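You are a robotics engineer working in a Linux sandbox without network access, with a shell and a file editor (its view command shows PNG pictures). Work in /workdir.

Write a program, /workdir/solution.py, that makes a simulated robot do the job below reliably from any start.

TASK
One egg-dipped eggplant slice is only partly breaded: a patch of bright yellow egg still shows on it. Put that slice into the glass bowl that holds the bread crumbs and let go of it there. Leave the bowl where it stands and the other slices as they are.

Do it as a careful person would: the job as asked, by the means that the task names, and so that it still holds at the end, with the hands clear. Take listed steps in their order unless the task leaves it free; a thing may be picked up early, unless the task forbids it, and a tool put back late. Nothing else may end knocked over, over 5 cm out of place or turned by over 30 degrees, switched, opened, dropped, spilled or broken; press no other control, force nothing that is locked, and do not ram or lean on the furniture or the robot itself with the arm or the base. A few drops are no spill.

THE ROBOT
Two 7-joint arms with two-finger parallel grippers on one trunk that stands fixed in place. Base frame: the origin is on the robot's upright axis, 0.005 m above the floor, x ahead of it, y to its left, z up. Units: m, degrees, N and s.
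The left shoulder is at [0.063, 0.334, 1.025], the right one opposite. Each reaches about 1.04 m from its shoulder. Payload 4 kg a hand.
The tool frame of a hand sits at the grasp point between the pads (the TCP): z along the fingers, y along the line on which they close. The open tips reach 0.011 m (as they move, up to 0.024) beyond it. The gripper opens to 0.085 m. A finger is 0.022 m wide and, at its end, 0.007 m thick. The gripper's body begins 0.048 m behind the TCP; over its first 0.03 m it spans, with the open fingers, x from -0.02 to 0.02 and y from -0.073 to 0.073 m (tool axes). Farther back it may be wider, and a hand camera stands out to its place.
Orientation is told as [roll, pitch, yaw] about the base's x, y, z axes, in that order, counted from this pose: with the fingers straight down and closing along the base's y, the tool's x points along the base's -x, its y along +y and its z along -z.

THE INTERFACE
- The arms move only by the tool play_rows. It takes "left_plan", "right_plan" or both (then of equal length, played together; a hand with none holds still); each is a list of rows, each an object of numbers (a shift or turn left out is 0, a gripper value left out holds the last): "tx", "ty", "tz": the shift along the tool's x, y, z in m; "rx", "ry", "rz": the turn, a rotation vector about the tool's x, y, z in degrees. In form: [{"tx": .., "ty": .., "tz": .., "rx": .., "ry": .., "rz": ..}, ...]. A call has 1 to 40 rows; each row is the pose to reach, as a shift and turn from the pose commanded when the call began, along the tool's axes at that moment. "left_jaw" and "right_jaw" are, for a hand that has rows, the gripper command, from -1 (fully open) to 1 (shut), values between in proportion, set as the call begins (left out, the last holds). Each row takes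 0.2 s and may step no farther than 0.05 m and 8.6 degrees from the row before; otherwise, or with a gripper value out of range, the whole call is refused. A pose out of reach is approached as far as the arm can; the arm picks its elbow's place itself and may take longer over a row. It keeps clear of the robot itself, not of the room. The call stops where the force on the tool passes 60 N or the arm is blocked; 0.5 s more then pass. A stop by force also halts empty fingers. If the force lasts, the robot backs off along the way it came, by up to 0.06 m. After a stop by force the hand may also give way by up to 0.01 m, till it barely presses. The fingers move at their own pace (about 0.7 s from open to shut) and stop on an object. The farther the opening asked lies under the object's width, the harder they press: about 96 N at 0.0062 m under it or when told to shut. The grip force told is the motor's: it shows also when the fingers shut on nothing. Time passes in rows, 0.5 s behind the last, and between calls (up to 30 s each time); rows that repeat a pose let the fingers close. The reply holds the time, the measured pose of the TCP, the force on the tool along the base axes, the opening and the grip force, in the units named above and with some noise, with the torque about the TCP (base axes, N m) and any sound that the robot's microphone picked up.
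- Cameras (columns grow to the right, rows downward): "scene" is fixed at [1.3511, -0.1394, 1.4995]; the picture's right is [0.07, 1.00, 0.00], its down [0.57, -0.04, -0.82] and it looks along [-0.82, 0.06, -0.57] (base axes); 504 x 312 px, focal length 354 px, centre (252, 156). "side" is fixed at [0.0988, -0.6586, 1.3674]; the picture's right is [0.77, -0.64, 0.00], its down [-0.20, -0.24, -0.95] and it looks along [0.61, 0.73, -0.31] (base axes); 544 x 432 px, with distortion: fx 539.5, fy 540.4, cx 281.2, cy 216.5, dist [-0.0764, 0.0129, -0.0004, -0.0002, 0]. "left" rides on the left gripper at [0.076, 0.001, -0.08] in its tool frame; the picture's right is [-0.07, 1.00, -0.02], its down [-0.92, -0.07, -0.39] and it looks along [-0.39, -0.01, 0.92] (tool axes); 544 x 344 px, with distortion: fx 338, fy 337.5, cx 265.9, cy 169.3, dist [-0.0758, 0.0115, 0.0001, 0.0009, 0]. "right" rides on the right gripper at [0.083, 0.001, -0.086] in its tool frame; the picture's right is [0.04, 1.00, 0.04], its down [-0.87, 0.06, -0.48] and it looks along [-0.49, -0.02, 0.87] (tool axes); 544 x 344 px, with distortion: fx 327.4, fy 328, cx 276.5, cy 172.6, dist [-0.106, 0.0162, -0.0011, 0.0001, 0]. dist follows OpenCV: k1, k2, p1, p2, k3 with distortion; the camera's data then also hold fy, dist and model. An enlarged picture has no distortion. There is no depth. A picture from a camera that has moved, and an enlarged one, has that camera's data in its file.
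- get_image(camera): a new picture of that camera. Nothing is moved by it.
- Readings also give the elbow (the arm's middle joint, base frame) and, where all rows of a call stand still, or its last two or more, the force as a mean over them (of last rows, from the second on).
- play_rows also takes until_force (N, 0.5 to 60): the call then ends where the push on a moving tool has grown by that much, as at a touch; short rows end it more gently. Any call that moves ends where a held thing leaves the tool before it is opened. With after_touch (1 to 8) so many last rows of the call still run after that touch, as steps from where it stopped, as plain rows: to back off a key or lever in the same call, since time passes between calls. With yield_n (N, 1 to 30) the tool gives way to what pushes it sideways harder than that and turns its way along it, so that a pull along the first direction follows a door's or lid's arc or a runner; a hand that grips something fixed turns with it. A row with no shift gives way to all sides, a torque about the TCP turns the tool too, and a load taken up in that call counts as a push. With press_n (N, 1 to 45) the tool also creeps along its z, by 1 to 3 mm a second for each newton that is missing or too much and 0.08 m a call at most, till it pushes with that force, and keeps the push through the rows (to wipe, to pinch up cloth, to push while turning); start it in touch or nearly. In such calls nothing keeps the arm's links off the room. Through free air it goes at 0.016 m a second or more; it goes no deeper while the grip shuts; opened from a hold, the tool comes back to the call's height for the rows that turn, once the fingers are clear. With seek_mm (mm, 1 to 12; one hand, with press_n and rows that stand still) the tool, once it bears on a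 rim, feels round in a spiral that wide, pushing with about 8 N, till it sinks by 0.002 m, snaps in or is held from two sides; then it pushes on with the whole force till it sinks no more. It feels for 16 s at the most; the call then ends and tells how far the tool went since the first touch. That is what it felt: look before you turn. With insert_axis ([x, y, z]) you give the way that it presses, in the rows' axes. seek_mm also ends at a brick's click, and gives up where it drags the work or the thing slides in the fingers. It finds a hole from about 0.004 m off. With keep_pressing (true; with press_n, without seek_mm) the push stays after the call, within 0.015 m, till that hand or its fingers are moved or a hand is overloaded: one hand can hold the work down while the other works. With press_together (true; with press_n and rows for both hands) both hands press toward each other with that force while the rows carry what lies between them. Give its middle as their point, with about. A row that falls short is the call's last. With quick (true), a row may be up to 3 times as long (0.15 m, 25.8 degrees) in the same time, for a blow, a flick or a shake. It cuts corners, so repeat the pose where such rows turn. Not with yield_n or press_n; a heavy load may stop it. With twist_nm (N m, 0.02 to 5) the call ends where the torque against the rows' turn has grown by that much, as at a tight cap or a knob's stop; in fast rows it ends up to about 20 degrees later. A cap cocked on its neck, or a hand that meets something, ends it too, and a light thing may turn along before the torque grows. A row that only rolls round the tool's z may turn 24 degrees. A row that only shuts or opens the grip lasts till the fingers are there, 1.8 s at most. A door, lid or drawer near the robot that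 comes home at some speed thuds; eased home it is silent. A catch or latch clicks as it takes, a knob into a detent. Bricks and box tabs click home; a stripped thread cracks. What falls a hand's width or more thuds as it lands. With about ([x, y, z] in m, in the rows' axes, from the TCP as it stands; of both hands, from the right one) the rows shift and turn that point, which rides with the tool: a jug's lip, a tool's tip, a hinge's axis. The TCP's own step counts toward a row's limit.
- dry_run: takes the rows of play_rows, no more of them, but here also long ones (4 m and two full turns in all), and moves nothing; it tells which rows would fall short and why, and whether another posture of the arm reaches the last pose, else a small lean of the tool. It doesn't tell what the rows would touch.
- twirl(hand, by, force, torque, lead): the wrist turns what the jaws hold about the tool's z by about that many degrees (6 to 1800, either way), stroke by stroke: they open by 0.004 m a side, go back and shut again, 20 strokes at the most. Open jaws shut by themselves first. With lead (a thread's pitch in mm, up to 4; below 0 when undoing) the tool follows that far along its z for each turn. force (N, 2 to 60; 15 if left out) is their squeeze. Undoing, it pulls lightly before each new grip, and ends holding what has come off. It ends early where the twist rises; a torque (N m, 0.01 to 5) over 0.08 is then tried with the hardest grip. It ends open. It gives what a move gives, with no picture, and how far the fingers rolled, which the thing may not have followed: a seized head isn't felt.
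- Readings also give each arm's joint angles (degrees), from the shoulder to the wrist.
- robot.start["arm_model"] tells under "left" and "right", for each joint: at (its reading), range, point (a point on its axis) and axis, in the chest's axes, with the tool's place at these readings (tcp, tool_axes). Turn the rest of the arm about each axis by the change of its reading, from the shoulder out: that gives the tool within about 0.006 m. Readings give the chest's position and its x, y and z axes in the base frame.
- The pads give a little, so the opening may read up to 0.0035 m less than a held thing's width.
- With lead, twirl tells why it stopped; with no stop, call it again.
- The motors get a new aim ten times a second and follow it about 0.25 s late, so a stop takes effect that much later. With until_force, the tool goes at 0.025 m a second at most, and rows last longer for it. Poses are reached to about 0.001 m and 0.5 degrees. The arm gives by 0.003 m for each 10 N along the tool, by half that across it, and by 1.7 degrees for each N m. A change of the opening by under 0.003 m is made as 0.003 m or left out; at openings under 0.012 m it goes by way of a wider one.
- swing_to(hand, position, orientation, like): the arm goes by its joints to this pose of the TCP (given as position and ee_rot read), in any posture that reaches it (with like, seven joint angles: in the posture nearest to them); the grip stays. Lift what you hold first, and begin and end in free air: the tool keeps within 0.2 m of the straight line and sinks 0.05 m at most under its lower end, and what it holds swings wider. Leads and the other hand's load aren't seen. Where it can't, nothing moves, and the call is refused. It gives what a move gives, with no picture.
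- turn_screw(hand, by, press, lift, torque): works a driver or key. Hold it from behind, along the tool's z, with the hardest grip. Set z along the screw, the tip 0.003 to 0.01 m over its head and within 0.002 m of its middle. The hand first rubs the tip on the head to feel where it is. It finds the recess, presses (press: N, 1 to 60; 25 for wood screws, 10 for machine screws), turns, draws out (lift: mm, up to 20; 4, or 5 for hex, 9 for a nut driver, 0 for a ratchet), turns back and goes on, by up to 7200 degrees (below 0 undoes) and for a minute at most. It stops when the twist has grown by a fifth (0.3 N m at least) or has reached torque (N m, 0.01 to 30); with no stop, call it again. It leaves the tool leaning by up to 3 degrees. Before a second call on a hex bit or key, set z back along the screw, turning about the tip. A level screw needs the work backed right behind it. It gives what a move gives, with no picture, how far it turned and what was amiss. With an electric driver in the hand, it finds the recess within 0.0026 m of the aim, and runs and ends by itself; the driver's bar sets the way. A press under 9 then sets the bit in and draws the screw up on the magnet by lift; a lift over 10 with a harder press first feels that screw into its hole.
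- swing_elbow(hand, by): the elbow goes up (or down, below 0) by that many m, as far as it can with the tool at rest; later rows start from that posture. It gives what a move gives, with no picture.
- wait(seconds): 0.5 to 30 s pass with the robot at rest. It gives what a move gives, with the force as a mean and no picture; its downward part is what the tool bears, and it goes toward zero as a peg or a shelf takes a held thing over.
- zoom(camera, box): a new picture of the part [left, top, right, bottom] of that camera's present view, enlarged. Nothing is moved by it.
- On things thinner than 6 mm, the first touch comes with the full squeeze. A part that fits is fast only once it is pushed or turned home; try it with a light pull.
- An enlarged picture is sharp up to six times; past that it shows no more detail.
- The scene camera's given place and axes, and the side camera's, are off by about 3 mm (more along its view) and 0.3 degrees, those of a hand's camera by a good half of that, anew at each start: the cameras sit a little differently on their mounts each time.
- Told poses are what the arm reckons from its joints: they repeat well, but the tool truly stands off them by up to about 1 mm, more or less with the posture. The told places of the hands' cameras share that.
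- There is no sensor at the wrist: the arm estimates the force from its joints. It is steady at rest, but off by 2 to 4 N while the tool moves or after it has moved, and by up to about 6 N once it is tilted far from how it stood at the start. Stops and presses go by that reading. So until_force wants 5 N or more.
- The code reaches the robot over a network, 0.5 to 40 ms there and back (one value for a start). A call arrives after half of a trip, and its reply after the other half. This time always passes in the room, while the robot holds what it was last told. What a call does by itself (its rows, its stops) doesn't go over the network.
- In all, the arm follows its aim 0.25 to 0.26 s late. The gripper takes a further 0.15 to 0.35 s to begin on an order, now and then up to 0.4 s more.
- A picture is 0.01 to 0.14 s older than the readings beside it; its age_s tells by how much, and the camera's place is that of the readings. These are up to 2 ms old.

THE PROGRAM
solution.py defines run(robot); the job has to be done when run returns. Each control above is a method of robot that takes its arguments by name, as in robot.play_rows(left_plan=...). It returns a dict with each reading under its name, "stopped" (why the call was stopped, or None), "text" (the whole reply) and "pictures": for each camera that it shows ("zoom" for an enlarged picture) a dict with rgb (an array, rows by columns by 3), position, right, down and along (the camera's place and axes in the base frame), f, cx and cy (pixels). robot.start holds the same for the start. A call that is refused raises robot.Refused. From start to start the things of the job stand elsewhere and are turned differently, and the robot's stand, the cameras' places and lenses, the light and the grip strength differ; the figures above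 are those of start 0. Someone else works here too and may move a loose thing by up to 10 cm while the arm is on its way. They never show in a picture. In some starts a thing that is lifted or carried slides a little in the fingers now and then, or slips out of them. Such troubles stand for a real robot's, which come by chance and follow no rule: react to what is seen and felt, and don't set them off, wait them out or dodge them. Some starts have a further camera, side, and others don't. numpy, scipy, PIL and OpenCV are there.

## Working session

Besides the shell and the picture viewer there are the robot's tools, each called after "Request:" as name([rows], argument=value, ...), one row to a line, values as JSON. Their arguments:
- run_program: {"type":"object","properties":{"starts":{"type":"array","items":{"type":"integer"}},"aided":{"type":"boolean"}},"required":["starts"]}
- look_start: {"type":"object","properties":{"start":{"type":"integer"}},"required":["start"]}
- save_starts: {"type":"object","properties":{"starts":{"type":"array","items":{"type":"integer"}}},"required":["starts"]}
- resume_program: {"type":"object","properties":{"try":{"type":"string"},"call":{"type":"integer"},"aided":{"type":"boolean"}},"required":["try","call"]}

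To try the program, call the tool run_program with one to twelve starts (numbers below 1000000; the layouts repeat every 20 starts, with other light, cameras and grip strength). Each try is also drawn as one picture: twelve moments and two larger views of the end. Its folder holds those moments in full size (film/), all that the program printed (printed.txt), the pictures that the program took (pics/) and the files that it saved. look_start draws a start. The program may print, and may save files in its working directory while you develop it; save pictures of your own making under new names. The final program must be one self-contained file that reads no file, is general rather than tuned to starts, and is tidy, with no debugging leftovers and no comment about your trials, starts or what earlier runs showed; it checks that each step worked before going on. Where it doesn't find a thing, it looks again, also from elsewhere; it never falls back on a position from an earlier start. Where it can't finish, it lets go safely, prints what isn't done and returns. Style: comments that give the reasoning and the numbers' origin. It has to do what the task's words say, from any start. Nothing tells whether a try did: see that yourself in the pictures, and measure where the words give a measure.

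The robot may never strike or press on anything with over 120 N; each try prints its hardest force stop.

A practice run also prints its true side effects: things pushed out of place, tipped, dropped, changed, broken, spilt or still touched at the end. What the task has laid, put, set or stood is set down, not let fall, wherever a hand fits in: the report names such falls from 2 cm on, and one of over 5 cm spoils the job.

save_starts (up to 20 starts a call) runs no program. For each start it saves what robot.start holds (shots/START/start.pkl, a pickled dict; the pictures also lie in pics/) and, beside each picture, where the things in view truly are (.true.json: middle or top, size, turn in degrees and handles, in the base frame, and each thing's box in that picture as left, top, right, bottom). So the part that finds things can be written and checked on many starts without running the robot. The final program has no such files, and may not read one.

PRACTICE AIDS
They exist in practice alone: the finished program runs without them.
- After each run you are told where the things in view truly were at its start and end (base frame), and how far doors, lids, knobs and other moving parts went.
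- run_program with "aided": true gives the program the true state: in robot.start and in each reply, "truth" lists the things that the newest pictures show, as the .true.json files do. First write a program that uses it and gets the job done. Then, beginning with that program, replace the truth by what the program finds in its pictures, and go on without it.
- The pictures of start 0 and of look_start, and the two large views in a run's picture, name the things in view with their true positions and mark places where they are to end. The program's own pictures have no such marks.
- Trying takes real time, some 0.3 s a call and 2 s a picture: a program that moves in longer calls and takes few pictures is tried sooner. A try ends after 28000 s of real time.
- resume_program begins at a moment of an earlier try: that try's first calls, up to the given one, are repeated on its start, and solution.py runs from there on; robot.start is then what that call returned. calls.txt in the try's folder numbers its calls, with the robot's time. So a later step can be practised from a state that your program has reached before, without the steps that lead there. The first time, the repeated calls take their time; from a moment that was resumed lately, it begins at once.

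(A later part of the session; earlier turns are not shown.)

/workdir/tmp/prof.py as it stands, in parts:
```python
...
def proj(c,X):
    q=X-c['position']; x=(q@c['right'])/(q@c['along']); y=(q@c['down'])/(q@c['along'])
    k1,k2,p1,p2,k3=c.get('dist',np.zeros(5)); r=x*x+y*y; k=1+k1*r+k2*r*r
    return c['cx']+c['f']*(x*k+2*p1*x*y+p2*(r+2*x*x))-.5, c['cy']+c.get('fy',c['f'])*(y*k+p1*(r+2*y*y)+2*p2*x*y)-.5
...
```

```bash
cd /workdir; cat > vis.py <<'EOF'
import cv2
import numpy as np
from scipy import ndimage
UP=np.array([0.,0.,1.])
def unit(v): return v/np.linalg.norm(v)
def blur(im,s): return cv2.GaussianBlur(im,(0,0),s)
class View:
    def __init__(self,pic):
        self.pic=pic
        self.eye=np.asarray(pic['position'],float)
        self.axes=np.array([pic['right'],pic['down'],pic['along']],float)
        self.log=np.log(np.asarray(pic['rgb'],np.float32)+8)
        self.free=np.ones(self.log.shape[:2],np.uint8)
    def pixels(self,points):
        q=(points-self.eye)@self.axes.T
        d=np.maximum(q[...,2],1e-3); x,y=q[...,0]/d,q[...,1]/d
        k1,k2,p1,p2,k3=self.pic.get('dist',np.zeros(5))
        r=np.minimum(x*x+y*y,2.0); k=1+r*(k1+r*(k2+r*k3))
        u=x*k+2*p1*x*y+p2*(r+2*x*x); v=y*k+p1*(r+2*y*y)+2*p2*x*y
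        f=self.pic['f']
        return np.clip(np.stack([self.pic['cx']-.5+f*u,self.pic['cy']-.5+self.pic.get('fy',f)*v],-1),-9999,9999).astype(np.float32)
    def sample(self,points):
        uv=self.pixels(points)
        return cv2.remap(self.log,uv,None,cv2.INTER_LINEAR,borderMode=cv2.BORDER_REPLICATE), cv2.remap(self.free,uv,None,cv2.INTER_NEAREST)>0
    def at_height(self,p,z):
        return self.eye+(p-self.eye)*((z-self.eye[2])/(p[...,2]-self.eye[2]))[...,None]
def grid(mid,half,step):
    n=round(half/step); a=np.arange(-n,n+1)*step; x,y=np.meshgrid(a,a)
    return mid+np.stack([x,y,0*x],-1)
def peaks(score,count,apart):
    r,c=np.nonzero((score==ndimage.maximum_filter(score,apart))&(score>0.02))
    o=np.argsort(-score[r,c])[:count]
    return list(zip(r[o],c[o]))
def edges(im,seen,soft):
    gy,gx=np.gradient(im); g=gx+1j*gy
    return g/(abs(g)+soft)*ndimage.binary_erosion(seen,iterations=2)
def ring_sum(field,radius,width,order):
    n=int(radius+3*width); y,x=np.mgrid[-n:n+1,-n:n+1]; z=x+1j*y
    k=np.exp(-.5*((abs(z)-radius)/width)**2); k=k/k.sum()*np.exp(1j*order*np.angle(z))
    f=lambda a,b: cv2.filter2D(a.astype(np.float32),-1,b.astype(np.float32),borderType=cv2.BORDER_CONSTANT)
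    return f(field.real,k.real)+f(field.imag,k.imag)
ANG=np.linspace(0,2*np.pi,90,endpoint=False)
SPOKES=np.c_[np.cos(ANG),np.sin(ANG),0*ANG]
def best_loop(gain):
    n,m=gain.shape; total=np.zeros(m); came=[]
    for row in np.tile(gain,(3,1)):
        p=np.pad(total,1,constant_values=-np.inf); o=np.stack([p[:-2],p[1:-1],p[2:]])
        came.append(o.argmax(0)-1); total=o.max(0)+row
    j=total.argmax(); path=[]
    for c in came[::-1]: path.append(j); j+=c[j]
    return np.array(path[::-1][n:2*n])
def yellowness(im): return (im[...,0]+im[...,1])/2-im[...,2]
def trace_slice(view,mid):
    radii=np.arange(.024,.054,.0005)
    for _ in range(2):
        im,seen=view.sample(mid+SPOKES[:,None]*radii[:,None])
        drop=-np.gradient(ndimage.gaussian_filter(im[...,1],(.7,1.5),mode=('wrap','nearest')),axis=1)*2*seen
        path=best_loop(drop/(abs(drop)+.08)); i=np.arange(90)
        ok=ndimage.binary_erosion(seen,np.ones((1,7)),border_value=1)[i,path]; sharp=ok&(drop[i,path]>.015)
        if sharp.mean()<.5: return None
        B=np.c_[np.ones(90),*[f(k*ANG) for k in (1,2,3) for f in (np.cos,np.sin)]]
        co=np.linalg.solve(B[sharp].T@B[sharp]+np.diag([0,0,0,.3,.3,2,2]),B[sharp].T@radii[path][sharp])
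        r=B@co; out=mid+SPOKES*r[:,None]; rough=np.median(abs(r-radii[path])[sharp])
        mid=mid+2/3*(r**3)@SPOKES/(r**2).sum()
    share=np.sqrt(np.linspace(.01,.8,30))
    im,seen=view.sample(mid+(out-mid)[:,None]*share[:,None]); im=im[seen]
    if len(im)<500: return None
    y=yellowness(im); lo,hi=np.percentile(y,[25,90]); egg=y>(lo+hi)/2
    if not egg.any(): return None
    ring,rs=view.sample(mid+(out-mid)[:,None]*np.array([1.25,1.35])[:,None])
    d=np.median(im[egg],0)-np.median(im[~egg],0)
    return dict(mid=mid,out=out,r=r.mean(),sharp=sharp.mean(),rough=rough,con=hi-lo,frac=egg.mean(),dR=d[0],dG=d[1],spread=np.subtract(*np.percentile(im[:,1],[90,10])),step=np.median(im[:,1])-np.median(ring[rs][:,1]))
def slice_cands(view,mid,half):
    pts=grid(mid,half,.002); im,seen=view.sample(pts)
    score=-ring_sum(edges(blur(im[...,1],1),seen,.04),19.5,2,1)
    res=[]
    for r,c in peaks(score,16,15):
        t=trace_slice(view,pts[r,c])
        if t: t['score']=score[r,c]; res.append(t)
    return res
def bowl_cands(view,mid,half):
    pts=grid(mid,half,.0015); im,seen=view.sample(pts)
    e=edges(blur(im.mean(-1),.7),seen,.02)
    score=ring_sum(e*e,.083/.0015,2,2)
    res=[]
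    for r,c in peaks(score,6,30):
        p=grid(pts[r,c]-.05*UP,.05,.001); im,seen=view.sample(p); seen&=np.linalg.norm(p-p[50,50],axis=-1)<.05
        if seen.sum()<1500: continue
        g=im[...,:2].mean(-1); hp=blur(g,1)-blur(g,3); gy,gx=np.gradient(hp)
        a,b,d=blur(gx*gx,4),blur(gx*gy,4),blur(gy*gy,4); lam=np.sqrt(np.maximum(0,(a+d)/2-np.hypot((a-d)/2,b)))
        res.append(dict(mid=pts[r,c],score=score[r,c],grain=1000*np.percentile(lam[seen],20),yel=np.median(yellowness(im)[seen]),spread=np.subtract(*np.percentile(blur(g,4)[seen],[90,10]))))
    return res
EOF
cat > tmp/t1.py <<'EOF'
import sys,pickle,time; sys.path.insert(0,'/workdir')
from vis import *
np.set_printoptions(precision=3,suppress=True,linewidth=150)
T=[];F=[];BT=[];BF=[]
for i in range(1,11):
    L=dict(pickle.load(open(f'runs/007_start{i}/log.pkl','rb')))
    tr={t['name']:t for t in L['start']['truth']}; s=np.array(tr['egg-dipped eggplant slice']['centre'])+.005*UP; b=np.array(tr['crumb bowl']['top'])+.063*UP
    line=f'{i}'; l2='   '
    for n in ('survey_left','survey_right','bowl_far','bowl_near','slice_far','slice_near'):
        v=View(list(L[n]['pictures'].values())[0]); e=None
        for c in slice_cands(v,np.array([.9,0,s[2]]),.5):
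            if np.linalg.norm(c['mid']-s)<.01: T.append(c); e=((c['mid']-s)[:2]*1000).round(1)
            else: F.append(c)
        line+=f' {e}'; e=None
        for c in bowl_cands(v,np.array([.9,0,b[2]]),.5):
            if np.linalg.norm(c['mid']-b)<.015: BT.append(c); e=((c['mid']-b)[:2]*1000).round(1)
            else: BF.append(c)
        l2+=f' {e}'
    print(line); print(l2)
for k in ('score','r','sharp','rough','con','frac','dR','dG','spread','step'):
    print(k,np.percentile([c[k] for c in T],[0,5,50,95,100]),np.percentile([c[k] for c in F],[0,5,50,95,100]))
for c in F:
    if c['con']>.25 and c['spread']<.5: print({k:round(float(v),3) for k,v in c.items() if k not in('mid','out')})
for k in ('score','grain','yel','spread'):
    print(k,np.percentile([c[k] for c in BT],[0,5,50,95,100]),np.percentile([c[k] for c in BF],[0,5,50,95,100]))
for c in BF:
    if c['score']>.08 and c['grain']>1.0: print(c['mid'],{k:round(float(v),3) for k,v in c.items() if k not in('mid','out')})
EOF
time python3 tmp/t1.py
```

```text
1 [ 0.8 -1.4] [0.7 1.7] [0.1 0.9] [0.8 0.1] [ 0.  -1.6] [-0.7 -1.6]
    [0.5 3.5] [0.5 3.5] [2.  3.5] [2.  3.5] [ 3.5 -1. ] [-7.  8.]
2 [-1.7 -0.1] [-0.4 -2.2] [-1.5 -2.3] None [-0.9 -0.4] [-1.5 -0.1]
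    [-1.5  5. ] [ 1.5 -2.5] [ 3. -1.] [ 3. -1.] [-1.5  2. ] [-1.5  5. ]
3 [4.2 0.5] [3.6 0. ] [ 3.  -0.2] [ 3.3 -1.1] [ 3.1 -0.2] [ 2.6 -0.4]
    [0.5 7.5] [5. 0.] [5. 0.] [5. 0.] [6.5 1.5] [6.5 3. ]
4 [0.5 3.1] [1.8 1.9] [1.8 2.7] None [1.5 2. ] [1.9 1.9]
    [-1.   2.5] [ 6.5 -0.5] [5. 1.] [6.5 1. ] [-1. 10.] None
5 [-1.5 -2.2] [ 0.8 -1.3] [ 0.5 -1.5] None [-1.1 -0.9] [-1.7 -1.5]
    [ 1.  -2.5] [4. 2.] [4.  0.5] [5.5 0.5] [1.  3.5] None
6 [0.2 0.3] [4.2 1.7] [4.  3.2] None [ 0.5 -0.1] [ 1.  -0.4]
    [-0.5  0. ] [8.5 0. ] [7.  1.5] [7. 0.] [2.5 7.5] [ 2.5 10.5]
7 [2.4 0.4] [0.2 2.6] [0.1 1.4] [-0.7  2.8] [ 1.7 -0.3] [ 1.5 -0.5]
    [5.5 0. ] [2.5 1.5] [2.5 1.5] [4.  1.5] [-0.5  1.5] [-8.  6.]
8 [-0.  -3.1] [0.2 3.1] [0.3 3. ] [0.3 2.4] [ 0.3 -1.6] [-0.6 -0.9]
    [ 1.5 -7. ] [4.5 3.5] [3.  3.5] [3. 2.] [1.5 0.5] [1.5 2. ]
9 [ 0.9 -1.2] [-0.5  2.7] [-0.1  2.8] [-0.2  2.7] [ 0.1 -0.4] [-0.5 -0. ]
    [-4.   5.5] [3.5 2.5] [3.5 2.5] [3.5 1. ] [-1.   2.5] [ 2.  -0.5]
10 [-1.6 -0.3] [ 1.9 -1.8] [ 2.5 -0.5] [ 2.  -0.3] [-0.6  0.5] [-0.3  0.9]
    [-1.5  4. ] [ 3.  -0.5] [ 4.5 -0.5] [ 6. -2.] [-3.  4.] [1.5 5.5]
score [0.176 0.234 0.406 0.493 0.515] [0.084 0.137 0.263 0.381 0.551]
r [0.038 0.038 0.039 0.039 0.039] [0.026 0.035 0.042 0.048 0.054]
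sharp [0.644 0.706 1.    1.    1.   ] [0.5   0.522 0.656 1.    1.   ]
rough [0. 0. 0. 0. 0.] [0.    0.    0.    0.001 0.001]
con [0.166 0.209 0.431 0.586 0.599] [0.014 0.023 0.059 0.32  0.872]
frac [0.296 0.302 0.317 0.345 0.403] [0.139 0.202 0.37  0.577 0.722]
dR [0.009 0.024 0.064 0.131 0.144] [-1.146 -0.212 -0.014  0.289  1.498]
dG [-0.053 -0.04  -0.     0.052  0.078] [-1.211 -0.268 -0.028  0.283  1.469]
spread [0.063 0.073 0.121 0.237 0.247] [0.027 0.037 0.256 1.049 1.668]
step [0.276 0.309 0.404 0.489 0.525] [-0.54   0.014  0.23   0.606  1.737]
{'r': 0.049, 'sharp': 0.533, 'rough': 0.0, 'con': 0.872, 'frac': 0.541, 'dR': 0.308, 'dG': 0.379, 'spread': 0.49, 'step': 0.351, 'score': 0.261}
{'r': 0.048, 'sharp': 0.6, 'rough': 0.001, 'con': 0.511, 'frac': 0.188, 'dR': 0.188, 'dG': 0.237, 'spread': 0.496, 'step': 0.227, 'score': 0.188}
{'r': 0.046, 'sharp': 0.544, 'rough': 0.001, 'con': 0.4, 'frac': 0.219, 'dR': 0.179, 'dG': 0.238, 'spread': 0.457, 'step': 0.34, 'score': 0.167}
{'r': 0.048, 'sharp': 0.633, 'rough': 0.001, 'con': 0.395, 'frac': 0.192, 'dR': 0.17, 'dG': 0.225, 'spread': 0.434, 'step': 0.22, 'score': 0.195}
{'r': 0.036, 'sharp': 0.589, 'rough': 0.001, 'con': 0.278, 'frac': 0.715, 'dR': 0.264, 'dG': 0.166, 'spread': 0.47, 'step': 0.514, 'score': 0.276}
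{'r': 0.043, 'sharp': 0.611, 'rough': 0.001, 'con': 0.295, 'frac': 0.283, 'dR': 0.242, 'dG': 0.283, 'spread': 0.498, 'step': 0.366, 'score': 0.223}
{'r': 0.046, 'sharp': 0.578, 'rough': 0.001, 'con': 0.504, 'frac': 0.219, 'dR': 0.193, 'dG': 0.191, 'spread': 0.441, 'step': 0.31, 'score': 0.152}
{'r': 0.047, 'sharp': 0.622, 'rough': 0.0, 'con': 0.505, 'frac': 0.194, 'dR': 0.168, 'dG': 0.172, 'spread': 0.41, 'step': 0.24, 'score': 0.185}
{'r': 0.046, 'sharp': 0.544, 'rough': 0.001, 'con': 0.443, 'frac': 0.213, 'dR': 0.172, 'dG': 0.198, 'spread': 0.441, 'step': 0.236, 'score': 0.143}
{'r': 0.046, 'sharp': 0.544, 'rough': 0.001, 'con': 0.425, 'frac': 0.19, 'dR': 0.158, 'dG': 0.192, 'spread': 0.42, 'step': 0.086, 'score': 0.195}
{'r': 0.042, 'sharp': 0.522, 'rough': 0.0, 'con': 0.39, 'frac': 0.713, 'dR': 0.232, 'dG': 0.257, 'spread': 0.312, 'step': 0.418, 'score': 0.256}
{'r': 0.042, 'sharp': 0.567, 'rough': 0.001, 'con': 0.267, 'frac': 0.152, 'dR': 0.166, 'dG': 0.202, 'spread': 0.414, 'step': 0.065, 'score': 0.185}
{'r': 0.046, 'sharp': 0.522, 'rough': 0.0, 'con': 0.502, 'frac': 0.196, 'dR': 0.204, 'dG': 0.242, 'spread': 0.46, 'step': 0.26, 'score': 0.148}
{'r': 0.045, 'sharp': 0.678, 'rough': 0.001, 'con': 0.332, 'frac': 0.245, 'dR': 0.173, 'dG': 0.24, 'spread': 0.475, 'step': 0.149, 'score': 0.214}
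{'r': 0.047, 'sharp': 0.589, 'rough': 0.001, 'con': 0.525, 'frac': 0.214, 'dR': 0.161, 'dG': 0.188, 'spread': 0.411, 'step': 0.271, 'score': 0.158}
{'r': 0.048, 'sharp': 0.622, 'rough': 0.001, 'con': 0.52, 'frac': 0.188, 'dR': 0.156, 'dG': 0.18, 'spread': 0.397, 'step': 0.141, 'score': 0.195}
{'r': 0.047, 'sharp': 0.667, 'rough': 0.001, 'con': 0.499, 'frac': 0.197, 'dR': 0.217, 'dG': 0.25, 'spread': 0.476, 'step': 0.234, 'score': 0.193}
score [0.104 0.121 0.236 0.546 0.569] [0.07  0.087 0.154 0.305 0.336]
grain [ 4.537  6.776 13.706 19.824 21.773] [ 0.618  1.205  3.14   8.242 15.054]
yel [0.068 0.075 0.164 0.205 0.223] [-0.254  0.031  0.204  0.936  1.182]
spread [0.047 0.052 0.066 0.352 0.492] [0.067 0.106 0.503 1.256 1.478]
[0.879 0.086 0.974] {'score': 0.195, 'grain': 1.239, 'yel': 0.324, 'spread': 0.101}
[0.696 0.239 0.974] {'score': 0.193, 'grain': 2.424, 'yel': 0.258, 'spread': 0.263}
[0.899 0.208 0.974] {'score': 0.183, 'grain': 12.15, 'yel': 0.178, 'spread': 0.63}
[0.663 0.08  0.974] {'score': 0.178, 'grain': 2.118, 'yel': 0.286, 'spread': 0.25}
[ 1.028 -0.224  0.974] {'score': 0.328, 'grain': 1.277, 'yel': 0.907, 'spread': 0.131}
[ 0.834 -0.473  0.974] {'score': 0.225, 'grain': 1.974, 'yel': 0.035, 'spread': 0.733}
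[1.014 0.279 0.974] {'score': 0.208, 'grain': 6.141, 'yel': 0.136, 'spread': 0.681}
[ 0.99  -0.063  0.974] {'score': 0.183, 'grain': 2.392, 'yel': 0.142, 'spread': 0.463}
[ 0.873 -0.033  0.974] {'score': 0.182, 'grain': 3.539, 'yel': 0.163, 'spread': 0.341}
[ 0.878 -0.056  0.974] {'score': 0.219, 'grain': 4.762, 'yel': 0.188, 'spread': 0.689}
[ 1.022 -0.222  0.974] {'score': 0.215, 'grain': 1.415, 'yel': 0.932, 'spread': 0.279}
[ 0.833 -0.473  0.974] {'score': 0.207, 'grain': 2.168, 'yel': 0.036, 'spread': 0.553}
[ 0.711 -0.073  0.974] {'score': 0.147, 'grain': 4.666, 'yel': 0.164, 'spread': 0.868}
[ 0.72  -0.006  0.974] {'score': 0.13, 'grain': 3.662, 'yel': 0.181, 'spread': 0.084}
[ 0.894 -0.068  0.974] {'score': 0.198, 'grain': 4.357, 'yel': 0.198, 'spread': 0.983}
[ 1.022 -0.222  0.974] {'score': 0.169, 'grain': 1.399, 'yel': 0.928, 'spread': 0.177}
[ 0.89  -0.123  0.974] {'score': 0.128, 'grain': 3.963, 'yel': 0.262, 'spread': 0.901}
[ 0.962 -0.061  0.974] {'score': 0.118, 'grain': 3.003, 'yel': 0.107, 'spread': 0.97}
[ 0.828 -0.068  0.974] {'score': 0.1, 'grain': 4.161, 'yel': 0.264, 'spread': 1.0}
[ 0.885 -0.075  0.974] {'score': 0.155, 'grain': 3.926, 'yel': 0.34, 'spread': 0.504}
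[ 0.725 -0.039  0.974] {'score': 0.128, 'grain': 3.798, 'yel': 0.288, 'spread': 0.122}
[ 0.887 -0.017  0.974] {'score': 0.126, 'grain': 1.985, 'yel': 0.281, 'spread': 0.304}
[ 0.98  -0.208  0.974] {'score': 0.118, 'grain': 2.687, 'yel': 0.447, 'spread': 0.922}
[ 0.939 -0.123  0.974] {'score': 0.112, 'grain': 1.53, 'yel': 0.358, 'spread': 0.462}
[ 0.944 -0.128  0.974] {'score': 0.111, 'grain': 1.417, 'yel': 0.353, 'spread': 0.435}
[ 0.995 -0.191  0.974] {'score': 0.101, 'grain': 3.322, 'yel': 0.571, 'spread': 0.946}
[ 0.849 -0.17   0.974] {'score': 0.093, 'grain': 1.877, 'yel': 0.354, 'spread': 0.526}
[ 0.807 -0.036  0.974] {'score': 0.086, 'grain': 11.61, 'yel': 0.239, 'spread': 0.393}
[ 0.969 -0.018  0.974] {'score': 0.084, 'grain': 1.603, 'yel': 0.327, 'spread': 0.449}
[ 1.028 -0.221  0.958] {'score': 0.233, 'grain': 1.201, 'yel': 0.929, 'spread': 0.45}
[0.651 0.08  0.958] {'score': 0.185, 'grain': 3.187, 'yel': 0.207, 'spread': 0.216}
[ 0.672 -0.102  0.958] {'score': 0.169, 'grain': 3.518, 'yel': 0.177, 'spread': 0.458}
[0.885 0.069 0.958] {'score': 0.164, 'grain': 2.006, 'yel': 0.235, 'spread': 0.087}
[ 0.651 -0.039  0.958] {'score': 0.162, 'grain': 4.506, 'yel': 0.101, 'spread': 1.017}
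[ 1.029 -0.225  0.958] {'score': 0.307, 'grain': 1.304, 'yel': 0.881, 'spread': 0.152}
[ 0.834 -0.476  0.958] {'score': 0.304, 'grain': 2.241, 'yel': 0.034, 'spread': 1.356}
[ 0.846 -0.042  0.958] {'score': 0.168, 'grain': 3.897, 'yel': 0.148, 'spread': 0.762}
[ 0.685 -0.287  0.958] {'score': 0.166, 'grain': 3.645, 'yel': 0.178, 'spread': 0.464}
[ 0.884 -0.036  0.958] {'score': 0.164, 'grain': 3.367, 'yel': 0.146, 'spread': 0.257}
[ 0.839 -0.473  0.958] {'score': 0.271, 'grain': 2.489, 'yel': 0.031, 'spread': 1.347}
[ 0.894 -0.061  0.958] {'score': 0.199, 'grain': 4.342, 'yel': 0.169, 'spread': 0.609}
[ 0.729 -0.083  0.958] {'score': 0.14, 'grain': 4.62, 'yel': 0.161, 'spread': 0.684}
[ 0.707 -0.317  0.958] {'score': 0.135, 'grain': 4.327, 'yel': 0.177, 'spread': 0.24}
[ 1.023 -0.222  0.958] {'score': 0.107, 'grain': 4.982, 'yel': 0.575, 'spread': 0.674}
[ 0.907 -0.065  0.958] {'score': 0.145, 'grain': 3.967, 'yel': 0.181, 'spread': 0.726}
[ 1.028 -0.222  0.958] {'score': 0.142, 'grain': 1.492, 'yel': 0.875, 'spread': 0.369}
[ 0.897 -0.378  0.958] {'score': 0.115, 'grain': 2.381, 'yel': 0.171, 'spread': 0.481}
[ 0.846 -0.068  0.958] {'score': 0.114, 'grain': 4.033, 'yel': 0.245, 'spread': 0.938}
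[ 0.867 -0.278  0.958] {'score': 0.095, 'grain': 3.671, 'yel': 0.169, 'spread': 0.286}
[ 0.897 -0.069  0.958] {'score': 0.15, 'grain': 4.15, 'yel': 0.23, 'spread': 0.449}
[ 0.9   -0.018  0.958] {'score': 0.127, 'grain': 2.96, 'yel': 0.207, 'spread': 0.263}
[ 0.962 -0.12   0.958] {'score': 0.117, 'grain': 2.573, 'yel': 0.202, 'spread': 0.569}
[ 0.801 -0.189  0.958] {'score': 0.095, 'grain': 4.824, 'yel': 0.19, 'spread': 0.341}
[ 0.966 -0.124  0.958] {'score': 0.11, 'grain': 2.496, 'yel': 0.202, 'spread': 0.581}
[ 0.821 -0.036  0.958] {'score': 0.095, 'grain': 9.683, 'yel': 0.184, 'spread': 0.355}
[ 0.861 -0.173  0.958] {'score': 0.086, 'grain': 3.955, 'yel': 0.2, 'spread': 0.371}
[0.963 0.039 0.958] {'score': 0.085, 'grain': 2.153, 'yel': 0.198, 'spread': 0.067}
[ 1.053 -0.183  0.974] {'score': 0.244, 'grain': 1.044, 'yel': 0.95, 'spread': 0.456}
[ 0.669 -0.071  0.974] {'score': 0.202, 'grain': 3.099, 'yel': 0.282, 'spread': 0.586}
[0.906 0.111 0.974] {'score': 0.197, 'grain': 1.662, 'yel': 0.218, 'spread': 0.087}
[ 0.661 -0.027  0.974] {'score': 0.196, 'grain': 4.118, 'yel': 0.063, 'spread': 1.046}
[0.66  0.093 0.974] {'score': 0.194, 'grain': 2.781, 'yel': 0.335, 'spread': 0.298}
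[ 0.854 -0.443  0.974] {'score': 0.336, 'grain': 2.457, 'yel': 0.023, 'spread': 1.428}
[ 1.059 -0.192  0.974] {'score': 0.312, 'grain': 1.134, 'yel': 0.958, 'spread': 0.149}
[ 1.092 -0.363  0.974] {'score': 0.232, 'grain': 3.301, 'yel': -0.036, 'spread': 0.829}
[ 1.024 -0.027  0.974] {'score': 0.216, 'grain': 2.304, 'yel': 0.119, 'spread': 0.566}
[ 0.692 -0.111  0.974] {'score': 0.182, 'grain': 2.996, 'yel': 0.34, 'spread': 0.26}
[ 0.861 -0.438  0.974] {'score': 0.31, 'grain': 2.576, 'yel': 0.021, 'spread': 1.478}
[ 1.053 -0.191  0.974] {'score': 0.273, 'grain': 1.341, 'yel': 0.964, 'spread': 0.245}
[ 0.916 -0.024  0.974] {'score': 0.212, 'grain': 4.655, 'yel': 0.178, 'spread': 0.528}
[ 1.02  -0.236  0.974] {'score': 0.164, 'grain': 1.895, 'yel': 0.273, 'spread': 0.713}
[ 0.906 -0.423  0.974] {'score': 0.164, 'grain': 1.646, 'yel': 0.018, 'spread': 1.18}
[ 1.056 -0.189  0.974] {'score': 0.211, 'grain': 1.306, 'yel': 0.965, 'spread': 0.123}
[ 0.933 -0.032  0.974] {'score': 0.182, 'grain': 3.902, 'yel': 0.19, 'spread': 0.74}
[ 0.93  -0.342  0.974] {'score': 0.126, 'grain': 2.411, 'yel': 0.181, 'spread': 0.945}
[ 1.085 -0.289  0.974] {'score': 0.122, 'grain': 3.779, 'yel': 0.201, 'spread': 1.104}
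[ 0.93  -0.084  0.974] {'score': 0.119, 'grain': 3.705, 'yel': 0.202, 'spread': 0.785}
[ 0.924 -0.036  0.974] {'score': 0.159, 'grain': 3.998, 'yel': 0.21, 'spread': 0.426}
[0.922 0.015 0.974] {'score': 0.126, 'grain': 2.25, 'yel': 0.184, 'spread': 0.249}
[ 1.038 -0.143  0.974] {'score': 0.125, 'grain': 3.385, 'yel': 0.351, 'spread': 0.8}
[ 0.983 -0.087  0.974] {'score': 0.108, 'grain': 2.13, 'yel': 0.188, 'spread': 0.382}
[ 1.032 -0.164  0.974] {'score': 0.118, 'grain': 4.756, 'yel': 0.369, 'spread': 0.871}
[ 0.987 -0.091  0.974] {'score': 0.101, 'grain': 2.016, 'yel': 0.183, 'spread': 0.365}
[ 0.882 -0.141  0.974] {'score': 0.097, 'grain': 4.625, 'yel': 0.153, 'spread': 0.478}
[1.005 0.018 0.974] {'score': 0.092, 'grain': 1.725, 'yel': 0.223, 'spread': 0.406}
[ 0.843 -0.007  0.974] {'score': 0.088, 'grain': 10.671, 'yel': 0.154, 'spread': 0.294}
[ 1.053 -0.093  0.972] {'score': 0.297, 'grain': 1.647, 'yel': 0.903, 'spread': 0.419}
[0.901 0.178 0.972] {'score': 0.202, 'grain': 2.62, 'yel': 0.197, 'spread': 0.11}
[ 0.87  -0.329  0.972] {'score': 0.202, 'grain': 4.205, 'yel': -0.013, 'spread': 1.399}
[0.899 0.352 0.972] {'score': 0.186, 'grain': 11.134, 'yel': 0.078, 'spread': 0.263}
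[ 0.678 -0.119  0.972] {'score': 0.18, 'grain': 3.412, 'yel': 0.14, 'spread': 0.525}
[ 0.866 -0.37   0.972] {'score': 0.314, 'grain': 1.773, 'yel': 0.037, 'spread': 1.255}
[ 0.831 -0.398  0.972] {'score': 0.233, 'grain': 1.342, 'yel': 0.032, 'spread': 1.129}
[ 0.91  -0.355  0.972] {'score': 0.219, 'grain': 1.543, 'yel': 0.032, 'spread': 1.073}
[0.906 0.069 0.972] {'score': 0.202, 'grain': 4.397, 'yel': 0.182, 'spread': 0.658}
[ 0.873 -0.364  0.972] {'score': 0.283, 'grain': 1.75, 'yel': 0.03, 'spread': 1.327}
[0.916 0.052 0.972] {'score': 0.216, 'grain': 3.962, 'yel': 0.221, 'spread': 0.977}
[0.758 0.036 0.972] {'score': 0.164, 'grain': 3.091, 'yel': 0.205, 'spread': 0.109}
[ 0.913 -0.006  0.972] {'score': 0.157, 'grain': 1.867, 'yel': 0.298, 'spread': 0.944}
[ 0.916 -0.354  0.972] {'score': 0.142, 'grain': 1.483, 'yel': 0.031, 'spread': 1.181}
[ 0.882 -0.123  0.972] {'score': 0.128, 'grain': 3.72, 'yel': 0.209, 'spread': 0.135}
[0.933 0.044 0.972] {'score': 0.121, 'grain': 3.334, 'yel': 0.269, 'spread': 1.156}
[ 0.825 -0.168  0.972] {'score': 0.113, 'grain': 15.054, 'yel': 0.202, 'spread': 0.153}
[ 1.052 -0.099  0.972] {'score': 0.113, 'grain': 1.184, 'yel': 1.022, 'spread': 0.518}
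[0.872 0.041 0.972] {'score': 0.095, 'grain': 4.069, 'yel': 0.4, 'spread': 1.205}
[0.924 0.059 0.972] {'score': 0.13, 'grain': 4.951, 'yel': 0.207, 'spread': 0.373}
[ 1.005 -0.088  0.972] {'score': 0.124, 'grain': 3.545, 'yel': 0.271, 'spread': 0.671}
[0.925 0.102 0.972] {'score': 0.121, 'grain': 3.199, 'yel': 0.179, 'spread': 0.248}
[ 1.041 -0.051  0.972] {'score': 0.118, 'grain': 4.294, 'yel': 0.424, 'spread': 0.715}
[ 0.981 -0.05   0.972] {'score': 0.112, 'grain': 2.693, 'yel': 0.246, 'spread': 0.702}
[ 1.047 -0.05   0.972] {'score': 0.109, 'grain': 3.975, 'yel': 0.435, 'spread': 0.772}
[ 0.89  -0.054  0.972] {'score': 0.091, 'grain': 2.311, 'yel': 0.237, 'spread': 0.377}
[ 1.053 -0.09   0.972] {'score': 0.09, 'grain': 9.335, 'yel': 0.79, 'spread': 0.571}
[1.008 0.108 0.972] {'score': 0.089, 'grain': 2.715, 'yel': 0.222, 'spread': 0.399}
[ 0.995 -0.05   0.972] {'score': 0.088, 'grain': 2.636, 'yel': 0.245, 'spread': 0.704}
[ 1.024 -0.011  0.967] {'score': 0.334, 'grain': 1.473, 'yel': 0.799, 'spread': 0.337}
[ 0.888 -0.279  0.967] {'score': 0.2, 'grain': 2.102, 'yel': -0.044, 'spread': 1.159}
[0.836 0.239 0.967] {'score': 0.199, 'grain': 2.528, 'yel': 0.116, 'spread': 0.136}
[0.795 0.401 0.967] {'score': 0.182, 'grain': 6.758, 'yel': 0.036, 'spread': 0.454}
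[0.657 0.091 0.967] {'score': 0.18, 'grain': 4.151, 'yel': 0.122, 'spread': 0.236}
[ 0.879 -0.317  0.967] {'score': 0.323, 'grain': 2.523, 'yel': 0.053, 'spread': 1.188}
[ 1.026 -0.018  0.967] {'score': 0.284, 'grain': 1.783, 'yel': 0.919, 'spread': 0.293}
[0.857 0.117 0.967] {'score': 0.194, 'grain': 4.965, 'yel': 0.169, 'spread': 0.821}
[0.813 0.108 0.967] {'score': 0.175, 'grain': 4.824, 'yel': 0.154, 'spread': 1.018}
[0.966 0.131 0.967] {'score': 0.171, 'grain': 3.007, 'yel': 0.112, 'spread': 0.98}
[ 1.028 -0.017  0.967] {'score': 0.206, 'grain': 1.833, 'yel': 0.92, 'spread': 0.414}
[ 0.872 -0.282  0.967] {'score': 0.201, 'grain': 2.645, 'yel': 0.049, 'spread': 0.932}
[0.873 0.117 0.967] {'score': 0.185, 'grain': 4.672, 'yel': 0.188, 'spread': 0.803}
[0.704 0.037 0.967] {'score': 0.132, 'grain': 5.714, 'yel': 0.165, 'spread': 0.914}
[ 1.028 -0.015  0.967] {'score': 0.175, 'grain': 1.788, 'yel': 0.921, 'spread': 0.286}
[0.881 0.114 0.967] {'score': 0.165, 'grain': 4.392, 'yel': 0.196, 'spread': 1.031}
[0.959 0.129 0.967] {'score': 0.092, 'grain': 3.385, 'yel': 0.091, 'spread': 1.094}
[0.796 0.102 0.967] {'score': 0.091, 'grain': 5.767, 'yel': 0.18, 'spread': 0.784}
[ 0.924 -0.194  0.967] {'score': 0.087, 'grain': 2.03, 'yel': 0.136, 'spread': 0.106}
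[0.872 0.106 0.967] {'score': 0.143, 'grain': 4.48, 'yel': 0.133, 'spread': 0.425}
[0.861 0.161 0.967] {'score': 0.125, 'grain': 2.897, 'yel': 0.111, 'spread': 0.305}
[0.934 0.069 0.967] {'score': 0.121, 'grain': 2.594, 'yel': 0.069, 'spread': 0.387}
[ 0.983 -0.003  0.967] {'score': 0.111, 'grain': 3.396, 'yel': 0.118, 'spread': 0.695}
[0.786 0.128 0.967] {'score': 0.11, 'grain': 9.412, 'yel': 0.083, 'spread': 0.397}
[1.012 0.027 0.967] {'score': 0.104, 'grain': 3.46, 'yel': 0.159, 'spread': 0.786}
[0.939 0.066 0.967] {'score': 0.103, 'grain': 2.164, 'yel': 0.065, 'spread': 0.401}
[0.854 0.003 0.967] {'score': 0.088, 'grain': 2.294, 'yel': 0.076, 'spread': 0.503}
[0.942 0.176 0.967] {'score': 0.085, 'grain': 2.291, 'yel': 0.145, 'spread': 0.453}
[ 1.029 -0.076  0.966] {'score': 0.272, 'grain': 1.06, 'yel': 0.918, 'spread': 0.387}
[ 0.86  -0.306  0.966] {'score': 0.25, 'grain': 3.439, 'yel': 0.095, 'spread': 1.208}
[0.867 0.183 0.966] {'score': 0.202, 'grain': 1.889, 'yel': 0.248, 'spread': 0.101}
[ 0.664 -0.08   0.966] {'score': 0.198, 'grain': 3.316, 'yel': 0.325, 'spread': 0.608}
[ 0.663 -0.111  0.966] {'score': 0.193, 'grain': 2.723, 'yel': 0.313, 'spread': 0.316}
[ 0.864 -0.367  0.966] {'score': 0.296, 'grain': 2.777, 'yel': 0.08, 'spread': 1.285}
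[ 1.03  -0.086  0.966] {'score': 0.262, 'grain': 1.693, 'yel': 0.854, 'spread': 0.283}
[ 0.833 -0.401  0.966] {'score': 0.228, 'grain': 2.472, 'yel': 0.072, 'spread': 1.094}
[0.666 0.113 0.966] {'score': 0.201, 'grain': 3.738, 'yel': 0.317, 'spread': 0.107}
[0.876 0.075 0.966] {'score': 0.191, 'grain': 5.466, 'yel': 0.214, 'spread': 0.575}
[ 0.869 -0.358  0.966] {'score': 0.251, 'grain': 2.532, 'yel': 0.071, 'spread': 1.321}
[0.881 0.068 0.966] {'score': 0.218, 'grain': 5.84, 'yel': 0.234, 'spread': 0.867}
[ 0.726 -0.241  0.966] {'score': 0.145, 'grain': 4.596, 'yel': 0.363, 'spread': 0.333}
[0.72  0.006 0.966] {'score': 0.138, 'grain': 5.449, 'yel': 0.296, 'spread': 0.877}
[0.881 0.027 0.966] {'score': 0.135, 'grain': 3.886, 'yel': 0.324, 'spread': 1.097}
[0.897 0.059 0.966] {'score': 0.128, 'grain': 4.408, 'yel': 0.272, 'spread': 1.058}
[ 1.028 -0.083  0.966] {'score': 0.112, 'grain': 3.122, 'yel': 0.83, 'spread': 0.62}
[0.837 0.032 0.966] {'score': 0.104, 'grain': 3.864, 'yel': 0.359, 'spread': 1.062}
[0.81  0.035 0.966] {'score': 0.094, 'grain': 3.186, 'yel': 0.346, 'spread': 0.759}
[ 0.916 -0.287  0.966] {'score': 0.089, 'grain': 2.173, 'yel': 0.258, 'spread': 0.865}
[0.887 0.111 0.966] {'score': 0.133, 'grain': 2.847, 'yel': 0.23, 'spread': 0.376}
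[0.726 0.108 0.966] {'score': 0.115, 'grain': 3.761, 'yel': 0.349, 'spread': 0.411}
[0.888 0.061 0.966] {'score': 0.114, 'grain': 4.658, 'yel': 0.265, 'spread': 0.466}
[0.89  0.037 0.966] {'score': 0.111, 'grain': 3.263, 'yel': 0.299, 'spread': 0.47}
[0.728 0.068 0.966] {'score': 0.108, 'grain': 4.352, 'yel': 0.364, 'spread': 0.302}
[0.808 0.083 0.966] {'score': 0.107, 'grain': 4.043, 'yel': 0.243, 'spread': 0.62}
[ 1.018 -0.039  0.966] {'score': 0.095, 'grain': 4.363, 'yel': 0.505, 'spread': 0.865}
[ 0.995 -0.06   0.966] {'score': 0.095, 'grain': 3.76, 'yel': 0.353, 'spread': 0.73}
[ 0.858 -0.046  0.966] {'score': 0.094, 'grain': 2.186, 'yel': 0.288, 'spread': 0.542}
[0.948 0.006 0.966] {'score': 0.094, 'grain': 1.887, 'yel': 0.282, 'spread': 0.435}
[ 0.925 -0.201  0.969] {'score': 0.318, 'grain': 1.894, 'yel': 0.038, 'spread': 1.319}
[0.878 0.307 0.969] {'score': 0.198, 'grain': 1.922, 'yel': 0.184, 'spread': 0.122}
[0.845 0.21  0.969] {'score': 0.18, 'grain': 2.424, 'yel': 0.219, 'spread': 0.921}
[0.664 0.083 0.969] {'score': 0.169, 'grain': 2.824, 'yel': 0.179, 'spread': 0.322}
[ 0.679 -0.078  0.969] {'score': 0.157, 'grain': 2.19, 'yel': 0.146, 'spread': 0.643}
[ 0.924 -0.24   0.969] {'score': 0.334, 'grain': 2.554, 'yel': 0.02, 'spread': 1.183}
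[ 0.695 -0.266  0.969] {'score': 0.16, 'grain': 4.002, 'yel': 0.164, 'spread': 0.282}
[ 0.744 -0.373  0.969] {'score': 0.158, 'grain': 7.045, 'yel': 0.05, 'spread': 1.326}
[ 0.672 -0.076  0.969] {'score': 0.155, 'grain': 4.111, 'yel': 0.169, 'spread': 0.288}
[0.676 0.088 0.969] {'score': 0.15, 'grain': 3.636, 'yel': 0.167, 'spread': 0.152}
[0.906 0.216 0.969] {'score': 0.225, 'grain': 4.712, 'yel': 0.166, 'spread': 0.517}
[0.749 0.168 0.969] {'score': 0.141, 'grain': 4.567, 'yel': 0.154, 'spread': 0.828}
[ 0.925 -0.189  0.969] {'score': 0.141, 'grain': 5.33, 'yel': 0.43, 'spread': 0.809}
[0.747 0.195 0.969] {'score': 0.125, 'grain': 4.322, 'yel': 0.165, 'spread': 0.147}
[0.753 0.138 0.969] {'score': 0.122, 'grain': 5.647, 'yel': 0.114, 'spread': 1.012}
[1.068 0.078 0.969] {'score': 0.176, 'grain': 1.623, 'yel': 0.906, 'spread': 0.188}
[0.925 0.214 0.969] {'score': 0.167, 'grain': 4.236, 'yel': 0.172, 'spread': 0.703}
[0.849 0.211 0.969] {'score': 0.107, 'grain': 3.852, 'yel': 0.196, 'spread': 0.642}
[ 0.998 -0.063  0.969] {'score': 0.094, 'grain': 4.101, 'yel': 0.237, 'spread': 0.635}
[0.986 0.234 0.969] {'score': 0.093, 'grain': 2.887, 'yel': 0.098, 'spread': 0.838}
[0.912 0.214 0.969] {'score': 0.133, 'grain': 3.571, 'yel': 0.214, 'spread': 0.434}
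[0.906 0.252 0.969] {'score': 0.132, 'grain': 2.144, 'yel': 0.195, 'spread': 0.361}
[0.996 0.173 0.969] {'score': 0.111, 'grain': 1.789, 'yel': 0.228, 'spread': 0.689}
[0.845 0.052 0.969] {'score': 0.108, 'grain': 9.316, 'yel': 0.174, 'spread': 0.395}
[1.004 0.168 0.969] {'score': 0.106, 'grain': 1.873, 'yel': 0.233, 'spread': 0.643}
[0.834 0.216 0.969] {'score': 0.095, 'grain': 7.719, 'yel': 0.183, 'spread': 0.478}
[1.017 0.006 0.972] {'score': 0.292, 'grain': 1.676, 'yel': 0.913, 'spread': 0.126}
[ 0.879 -0.258  0.972] {'score': 0.261, 'grain': 2.614, 'yel': -0.019, 'spread': 1.388}
[0.793 0.414 0.972] {'score': 0.193, 'grain': 7.539, 'yel': 0.102, 'spread': 0.406}
[ 0.67  -0.132  0.972] {'score': 0.164, 'grain': 2.92, 'yel': 0.111, 'spread': 0.186}
[ 1.121 -0.132  0.972] {'score': 0.16, 'grain': 3.365, 'yel': -0.254, 'spread': 0.745}
[ 0.876 -0.291  0.972] {'score': 0.333, 'grain': 1.462, 'yel': 0.085, 'spread': 1.101}
[ 0.66  -0.101  0.972] {'score': 0.222, 'grain': 1.883, 'yel': 0.23, 'spread': 0.235}
[0.684 0.081 0.972] {'score': 0.211, 'grain': 2.901, 'yel': 0.224, 'spread': 0.872}
[0.845 0.145 0.972] {'score': 0.196, 'grain': 3.735, 'yel': 0.203, 'spread': 0.778}
[0.842 0.153 0.972] {'score': 0.233, 'grain': 4.88, 'yel': 0.202, 'spread': 0.565}
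[ 0.875 -0.267  0.972] {'score': 0.233, 'grain': 1.784, 'yel': 0.063, 'spread': 1.029}
[0.684 0.141 0.972] {'score': 0.181, 'grain': 3.232, 'yel': 0.228, 'spread': 0.093}
[0.69  0.098 0.972] {'score': 0.174, 'grain': 3.693, 'yel': 0.217, 'spread': 0.667}
[ 0.71  -0.143  0.972] {'score': 0.153, 'grain': 3.162, 'yel': 0.224, 'spread': 0.242}
[0.858 0.148 0.972] {'score': 0.173, 'grain': 3.8, 'yel': 0.206, 'spread': 0.693}
[ 0.916 -0.117  0.972] {'score': 0.134, 'grain': 1.261, 'yel': 0.252, 'spread': 0.28}
[0.781 0.14  0.972] {'score': 0.133, 'grain': 2.045, 'yel': 0.242, 'spread': 0.608}
[ 0.904 -0.154  0.972] {'score': 0.108, 'grain': 1.207, 'yel': 0.233, 'spread': 0.091}
[0.858 0.138 0.972] {'score': 0.179, 'grain': 4.514, 'yel': 0.173, 'spread': 0.405}
[0.848 0.188 0.972] {'score': 0.114, 'grain': 3.043, 'yel': 0.143, 'spread': 0.271}
[0.695 0.124 0.972] {'score': 0.112, 'grain': 3.289, 'yel': 0.189, 'spread': 0.282}
[0.918 0.098 0.972] {'score': 0.108, 'grain': 2.987, 'yel': 0.175, 'spread': 0.36}
[0.966 0.022 0.972] {'score': 0.105, 'grain': 3.914, 'yel': 0.239, 'spread': 0.704}
[0.928 0.095 0.972] {'score': 0.105, 'grain': 2.515, 'yel': 0.171, 'spread': 0.388}
[0.776 0.154 0.972] {'score': 0.105, 'grain': 8.781, 'yel': 0.141, 'spread': 0.366}
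[0.993 0.059 0.972] {'score': 0.095, 'grain': 3.359, 'yel': 0.346, 'spread': 0.801}
[0.9   0.26  0.972] {'score': 0.086, 'grain': 2.215, 'yel': 0.131, 'spread': 0.086}
[0.969 0.021 0.972] {'score': 0.084, 'grain': 3.669, 'yel': 0.237, 'spread': 0.737}
[ 1.008 -0.101  0.976] {'score': 0.332, 'grain': 1.595, 'yel': 1.05, 'spread': 0.417}
[0.657 0.08  0.976] {'score': 0.208, 'grain': 4.094, 'yel': 0.173, 'spread': 0.254}
[0.858 0.174 0.976] {'score': 0.198, 'grain': 2.727, 'yel': 0.14, 'spread': 0.103}
[ 0.828 -0.339  0.976] {'score': 0.184, 'grain': 2.797, 'yel': 0.012, 'spread': 1.29}
[ 0.813 -0.307  0.976] {'score': 0.179, 'grain': 2.996, 'yel': 0.188, 'spread': 1.167}
[ 0.83  -0.373  0.976] {'score': 0.281, 'grain': 2.304, 'yel': 0.02, 'spread': 1.262}
[ 0.793 -0.402  0.976] {'score': 0.195, 'grain': 1.685, 'yel': -0.001, 'spread': 1.164}
[0.858 0.065 0.976] {'score': 0.194, 'grain': 4.667, 'yel': 0.155, 'spread': 0.387}
[ 0.867 -0.355  0.976] {'score': 0.192, 'grain': 1.99, 'yel': -0.004, 'spread': 1.076}
[ 1.006 -0.102  0.976] {'score': 0.235, 'grain': 1.02, 'yel': 1.165, 'spread': 0.292}
[0.861 0.061 0.976] {'score': 0.216, 'grain': 4.692, 'yel': 0.17, 'spread': 0.474}
[0.704 0.035 0.976] {'score': 0.17, 'grain': 4.41, 'yel': 0.193, 'spread': 1.008}
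[0.86  0.116 0.976] {'score': 0.165, 'grain': 2.322, 'yel': 0.164, 'spread': 0.207}
[ 0.816 -0.339  0.976] {'score': 0.157, 'grain': 3.511, 'yel': 0.252, 'spread': 1.05}
[0.881 0.054 0.976] {'score': 0.227, 'grain': 3.995, 'yel': 0.178, 'spread': 0.669}
[ 1.005 -0.101  0.976] {'score': 0.188, 'grain': 1.073, 'yel': 1.168, 'spread': 0.187}
[0.804 0.065 0.976] {'score': 0.122, 'grain': 2.69, 'yel': 0.2, 'spread': 0.481}
[0.945 0.065 0.976] {'score': 0.102, 'grain': 2.418, 'yel': 0.097, 'spread': 0.678}
[ 0.899 -0.217  0.976] {'score': 0.095, 'grain': 2.32, 'yel': 0.272, 'spread': 0.798}
[0.87  0.052 0.976] {'score': 0.161, 'grain': 4.758, 'yel': 0.158, 'spread': 0.341}
[ 1.006 -0.099  0.976] {'score': 0.134, 'grain': 4.847, 'yel': 0.906, 'spread': 0.514}
[0.87  0.095 0.976] {'score': 0.124, 'grain': 3.432, 'yel': 0.129, 'spread': 0.215}
[ 0.99  -0.06   0.976] {'score': 0.124, 'grain': 4.371, 'yel': 0.323, 'spread': 0.835}
[ 0.966 -0.087  0.976] {'score': 0.112, 'grain': 4.539, 'yel': 0.262, 'spread': 0.84}
[ 1.005 -0.101  0.976] {'score': 0.133, 'grain': 5.424, 'yel': 0.906, 'spread': 0.513}
[ 0.99  -0.066  0.976] {'score': 0.117, 'grain': 4.655, 'yel': 0.332, 'spread': 0.881}
[ 0.944 -0.006  0.976] {'score': 0.114, 'grain': 3.042, 'yel': 0.152, 'spread': 0.54}
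[ 0.836 -0.061  0.976] {'score': 0.093, 'grain': 11.743, 'yel': 0.089, 'spread': 0.479}
[0.792 0.073 0.976] {'score': 0.093, 'grain': 10.288, 'yel': 0.131, 'spread': 0.327}
[ 0.996 -0.176  0.964] {'score': 0.272, 'grain': 1.579, 'yel': 1.182, 'spread': 0.455}
[0.648 0.088 0.964] {'score': 0.223, 'grain': 3.859, 'yel': 0.233, 'spread': 0.203}
[0.86  0.119 0.964] {'score': 0.219, 'grain': 2.636, 'yel': 0.337, 'spread': 0.091}
[0.857 0.282 0.964] {'score': 0.214, 'grain': 10.912, 'yel': 0.219, 'spread': 0.348}
[ 0.647 -0.03   0.964] {'score': 0.174, 'grain': 5.841, 'yel': 0.149, 'spread': 1.031}
[ 0.815 -0.44   0.964] {'score': 0.306, 'grain': 1.635, 'yel': 0.109, 'spread': 1.357}
[ 0.972 -0.013  0.964] {'score': 0.189, 'grain': 1.89, 'yel': 0.204, 'spread': 0.415}
[0.667 0.099 0.964] {'score': 0.183, 'grain': 2.222, 'yel': 0.222, 'spread': 0.108}
[0.86  0.007 0.964] {'score': 0.178, 'grain': 2.92, 'yel': 0.263, 'spread': 0.4}
[ 0.815 -0.435  0.964] {'score': 0.269, 'grain': 1.83, 'yel': 0.101, 'spread': 1.415}
[ 0.86  -0.007  0.964] {'score': 0.226, 'grain': 4.145, 'yel': 0.28, 'spread': 0.739}
[ 0.682 -0.291  0.964] {'score': 0.145, 'grain': 3.087, 'yel': 0.206, 'spread': 0.263}
[ 0.692 -0.046  0.964] {'score': 0.133, 'grain': 3.767, 'yel': 0.209, 'spread': 0.901}
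[ 0.879 -0.017  0.964] {'score': 0.175, 'grain': 3.531, 'yel': 0.288, 'spread': 0.883}
[ 0.881 -0.332  0.964] {'score': 0.104, 'grain': 1.275, 'yel': 0.207, 'spread': 0.165}
[ 0.81  -0.026  0.964] {'score': 0.103, 'grain': 3.744, 'yel': 0.259, 'spread': 0.984}
[ 0.945 -0.012  0.964] {'score': 0.101, 'grain': 2.676, 'yel': 0.175, 'spread': 0.929}
[0.869 0.036 0.964] {'score': 0.135, 'grain': 3.323, 'yel': 0.314, 'spread': 0.307}
[0.707 0.024 0.964] {'score': 0.12, 'grain': 4.864, 'yel': 0.238, 'spread': 0.144}
[0.708 0.056 0.964] {'score': 0.118, 'grain': 4.456, 'yel': 0.236, 'spread': 0.173}
[ 0.863 -0.032  0.964] {'score': 0.116, 'grain': 4.464, 'yel': 0.3, 'spread': 0.476}
[ 0.918 -0.071  0.964] {'score': 0.114, 'grain': 2.926, 'yel': 0.232, 'spread': 0.499}
[ 0.928 -0.073  0.964] {'score': 0.114, 'grain': 2.605, 'yel': 0.23, 'spread': 0.549}
[0.787 0.019 0.964] {'score': 0.1, 'grain': 9.838, 'yel': 0.281, 'spread': 0.5}
[0.933 0.091 0.964] {'score': 0.085, 'grain': 2.379, 'yel': 0.305, 'spread': 0.079}
real	0m17.456s
user	0m16.773s
sys	0m1.050s
```

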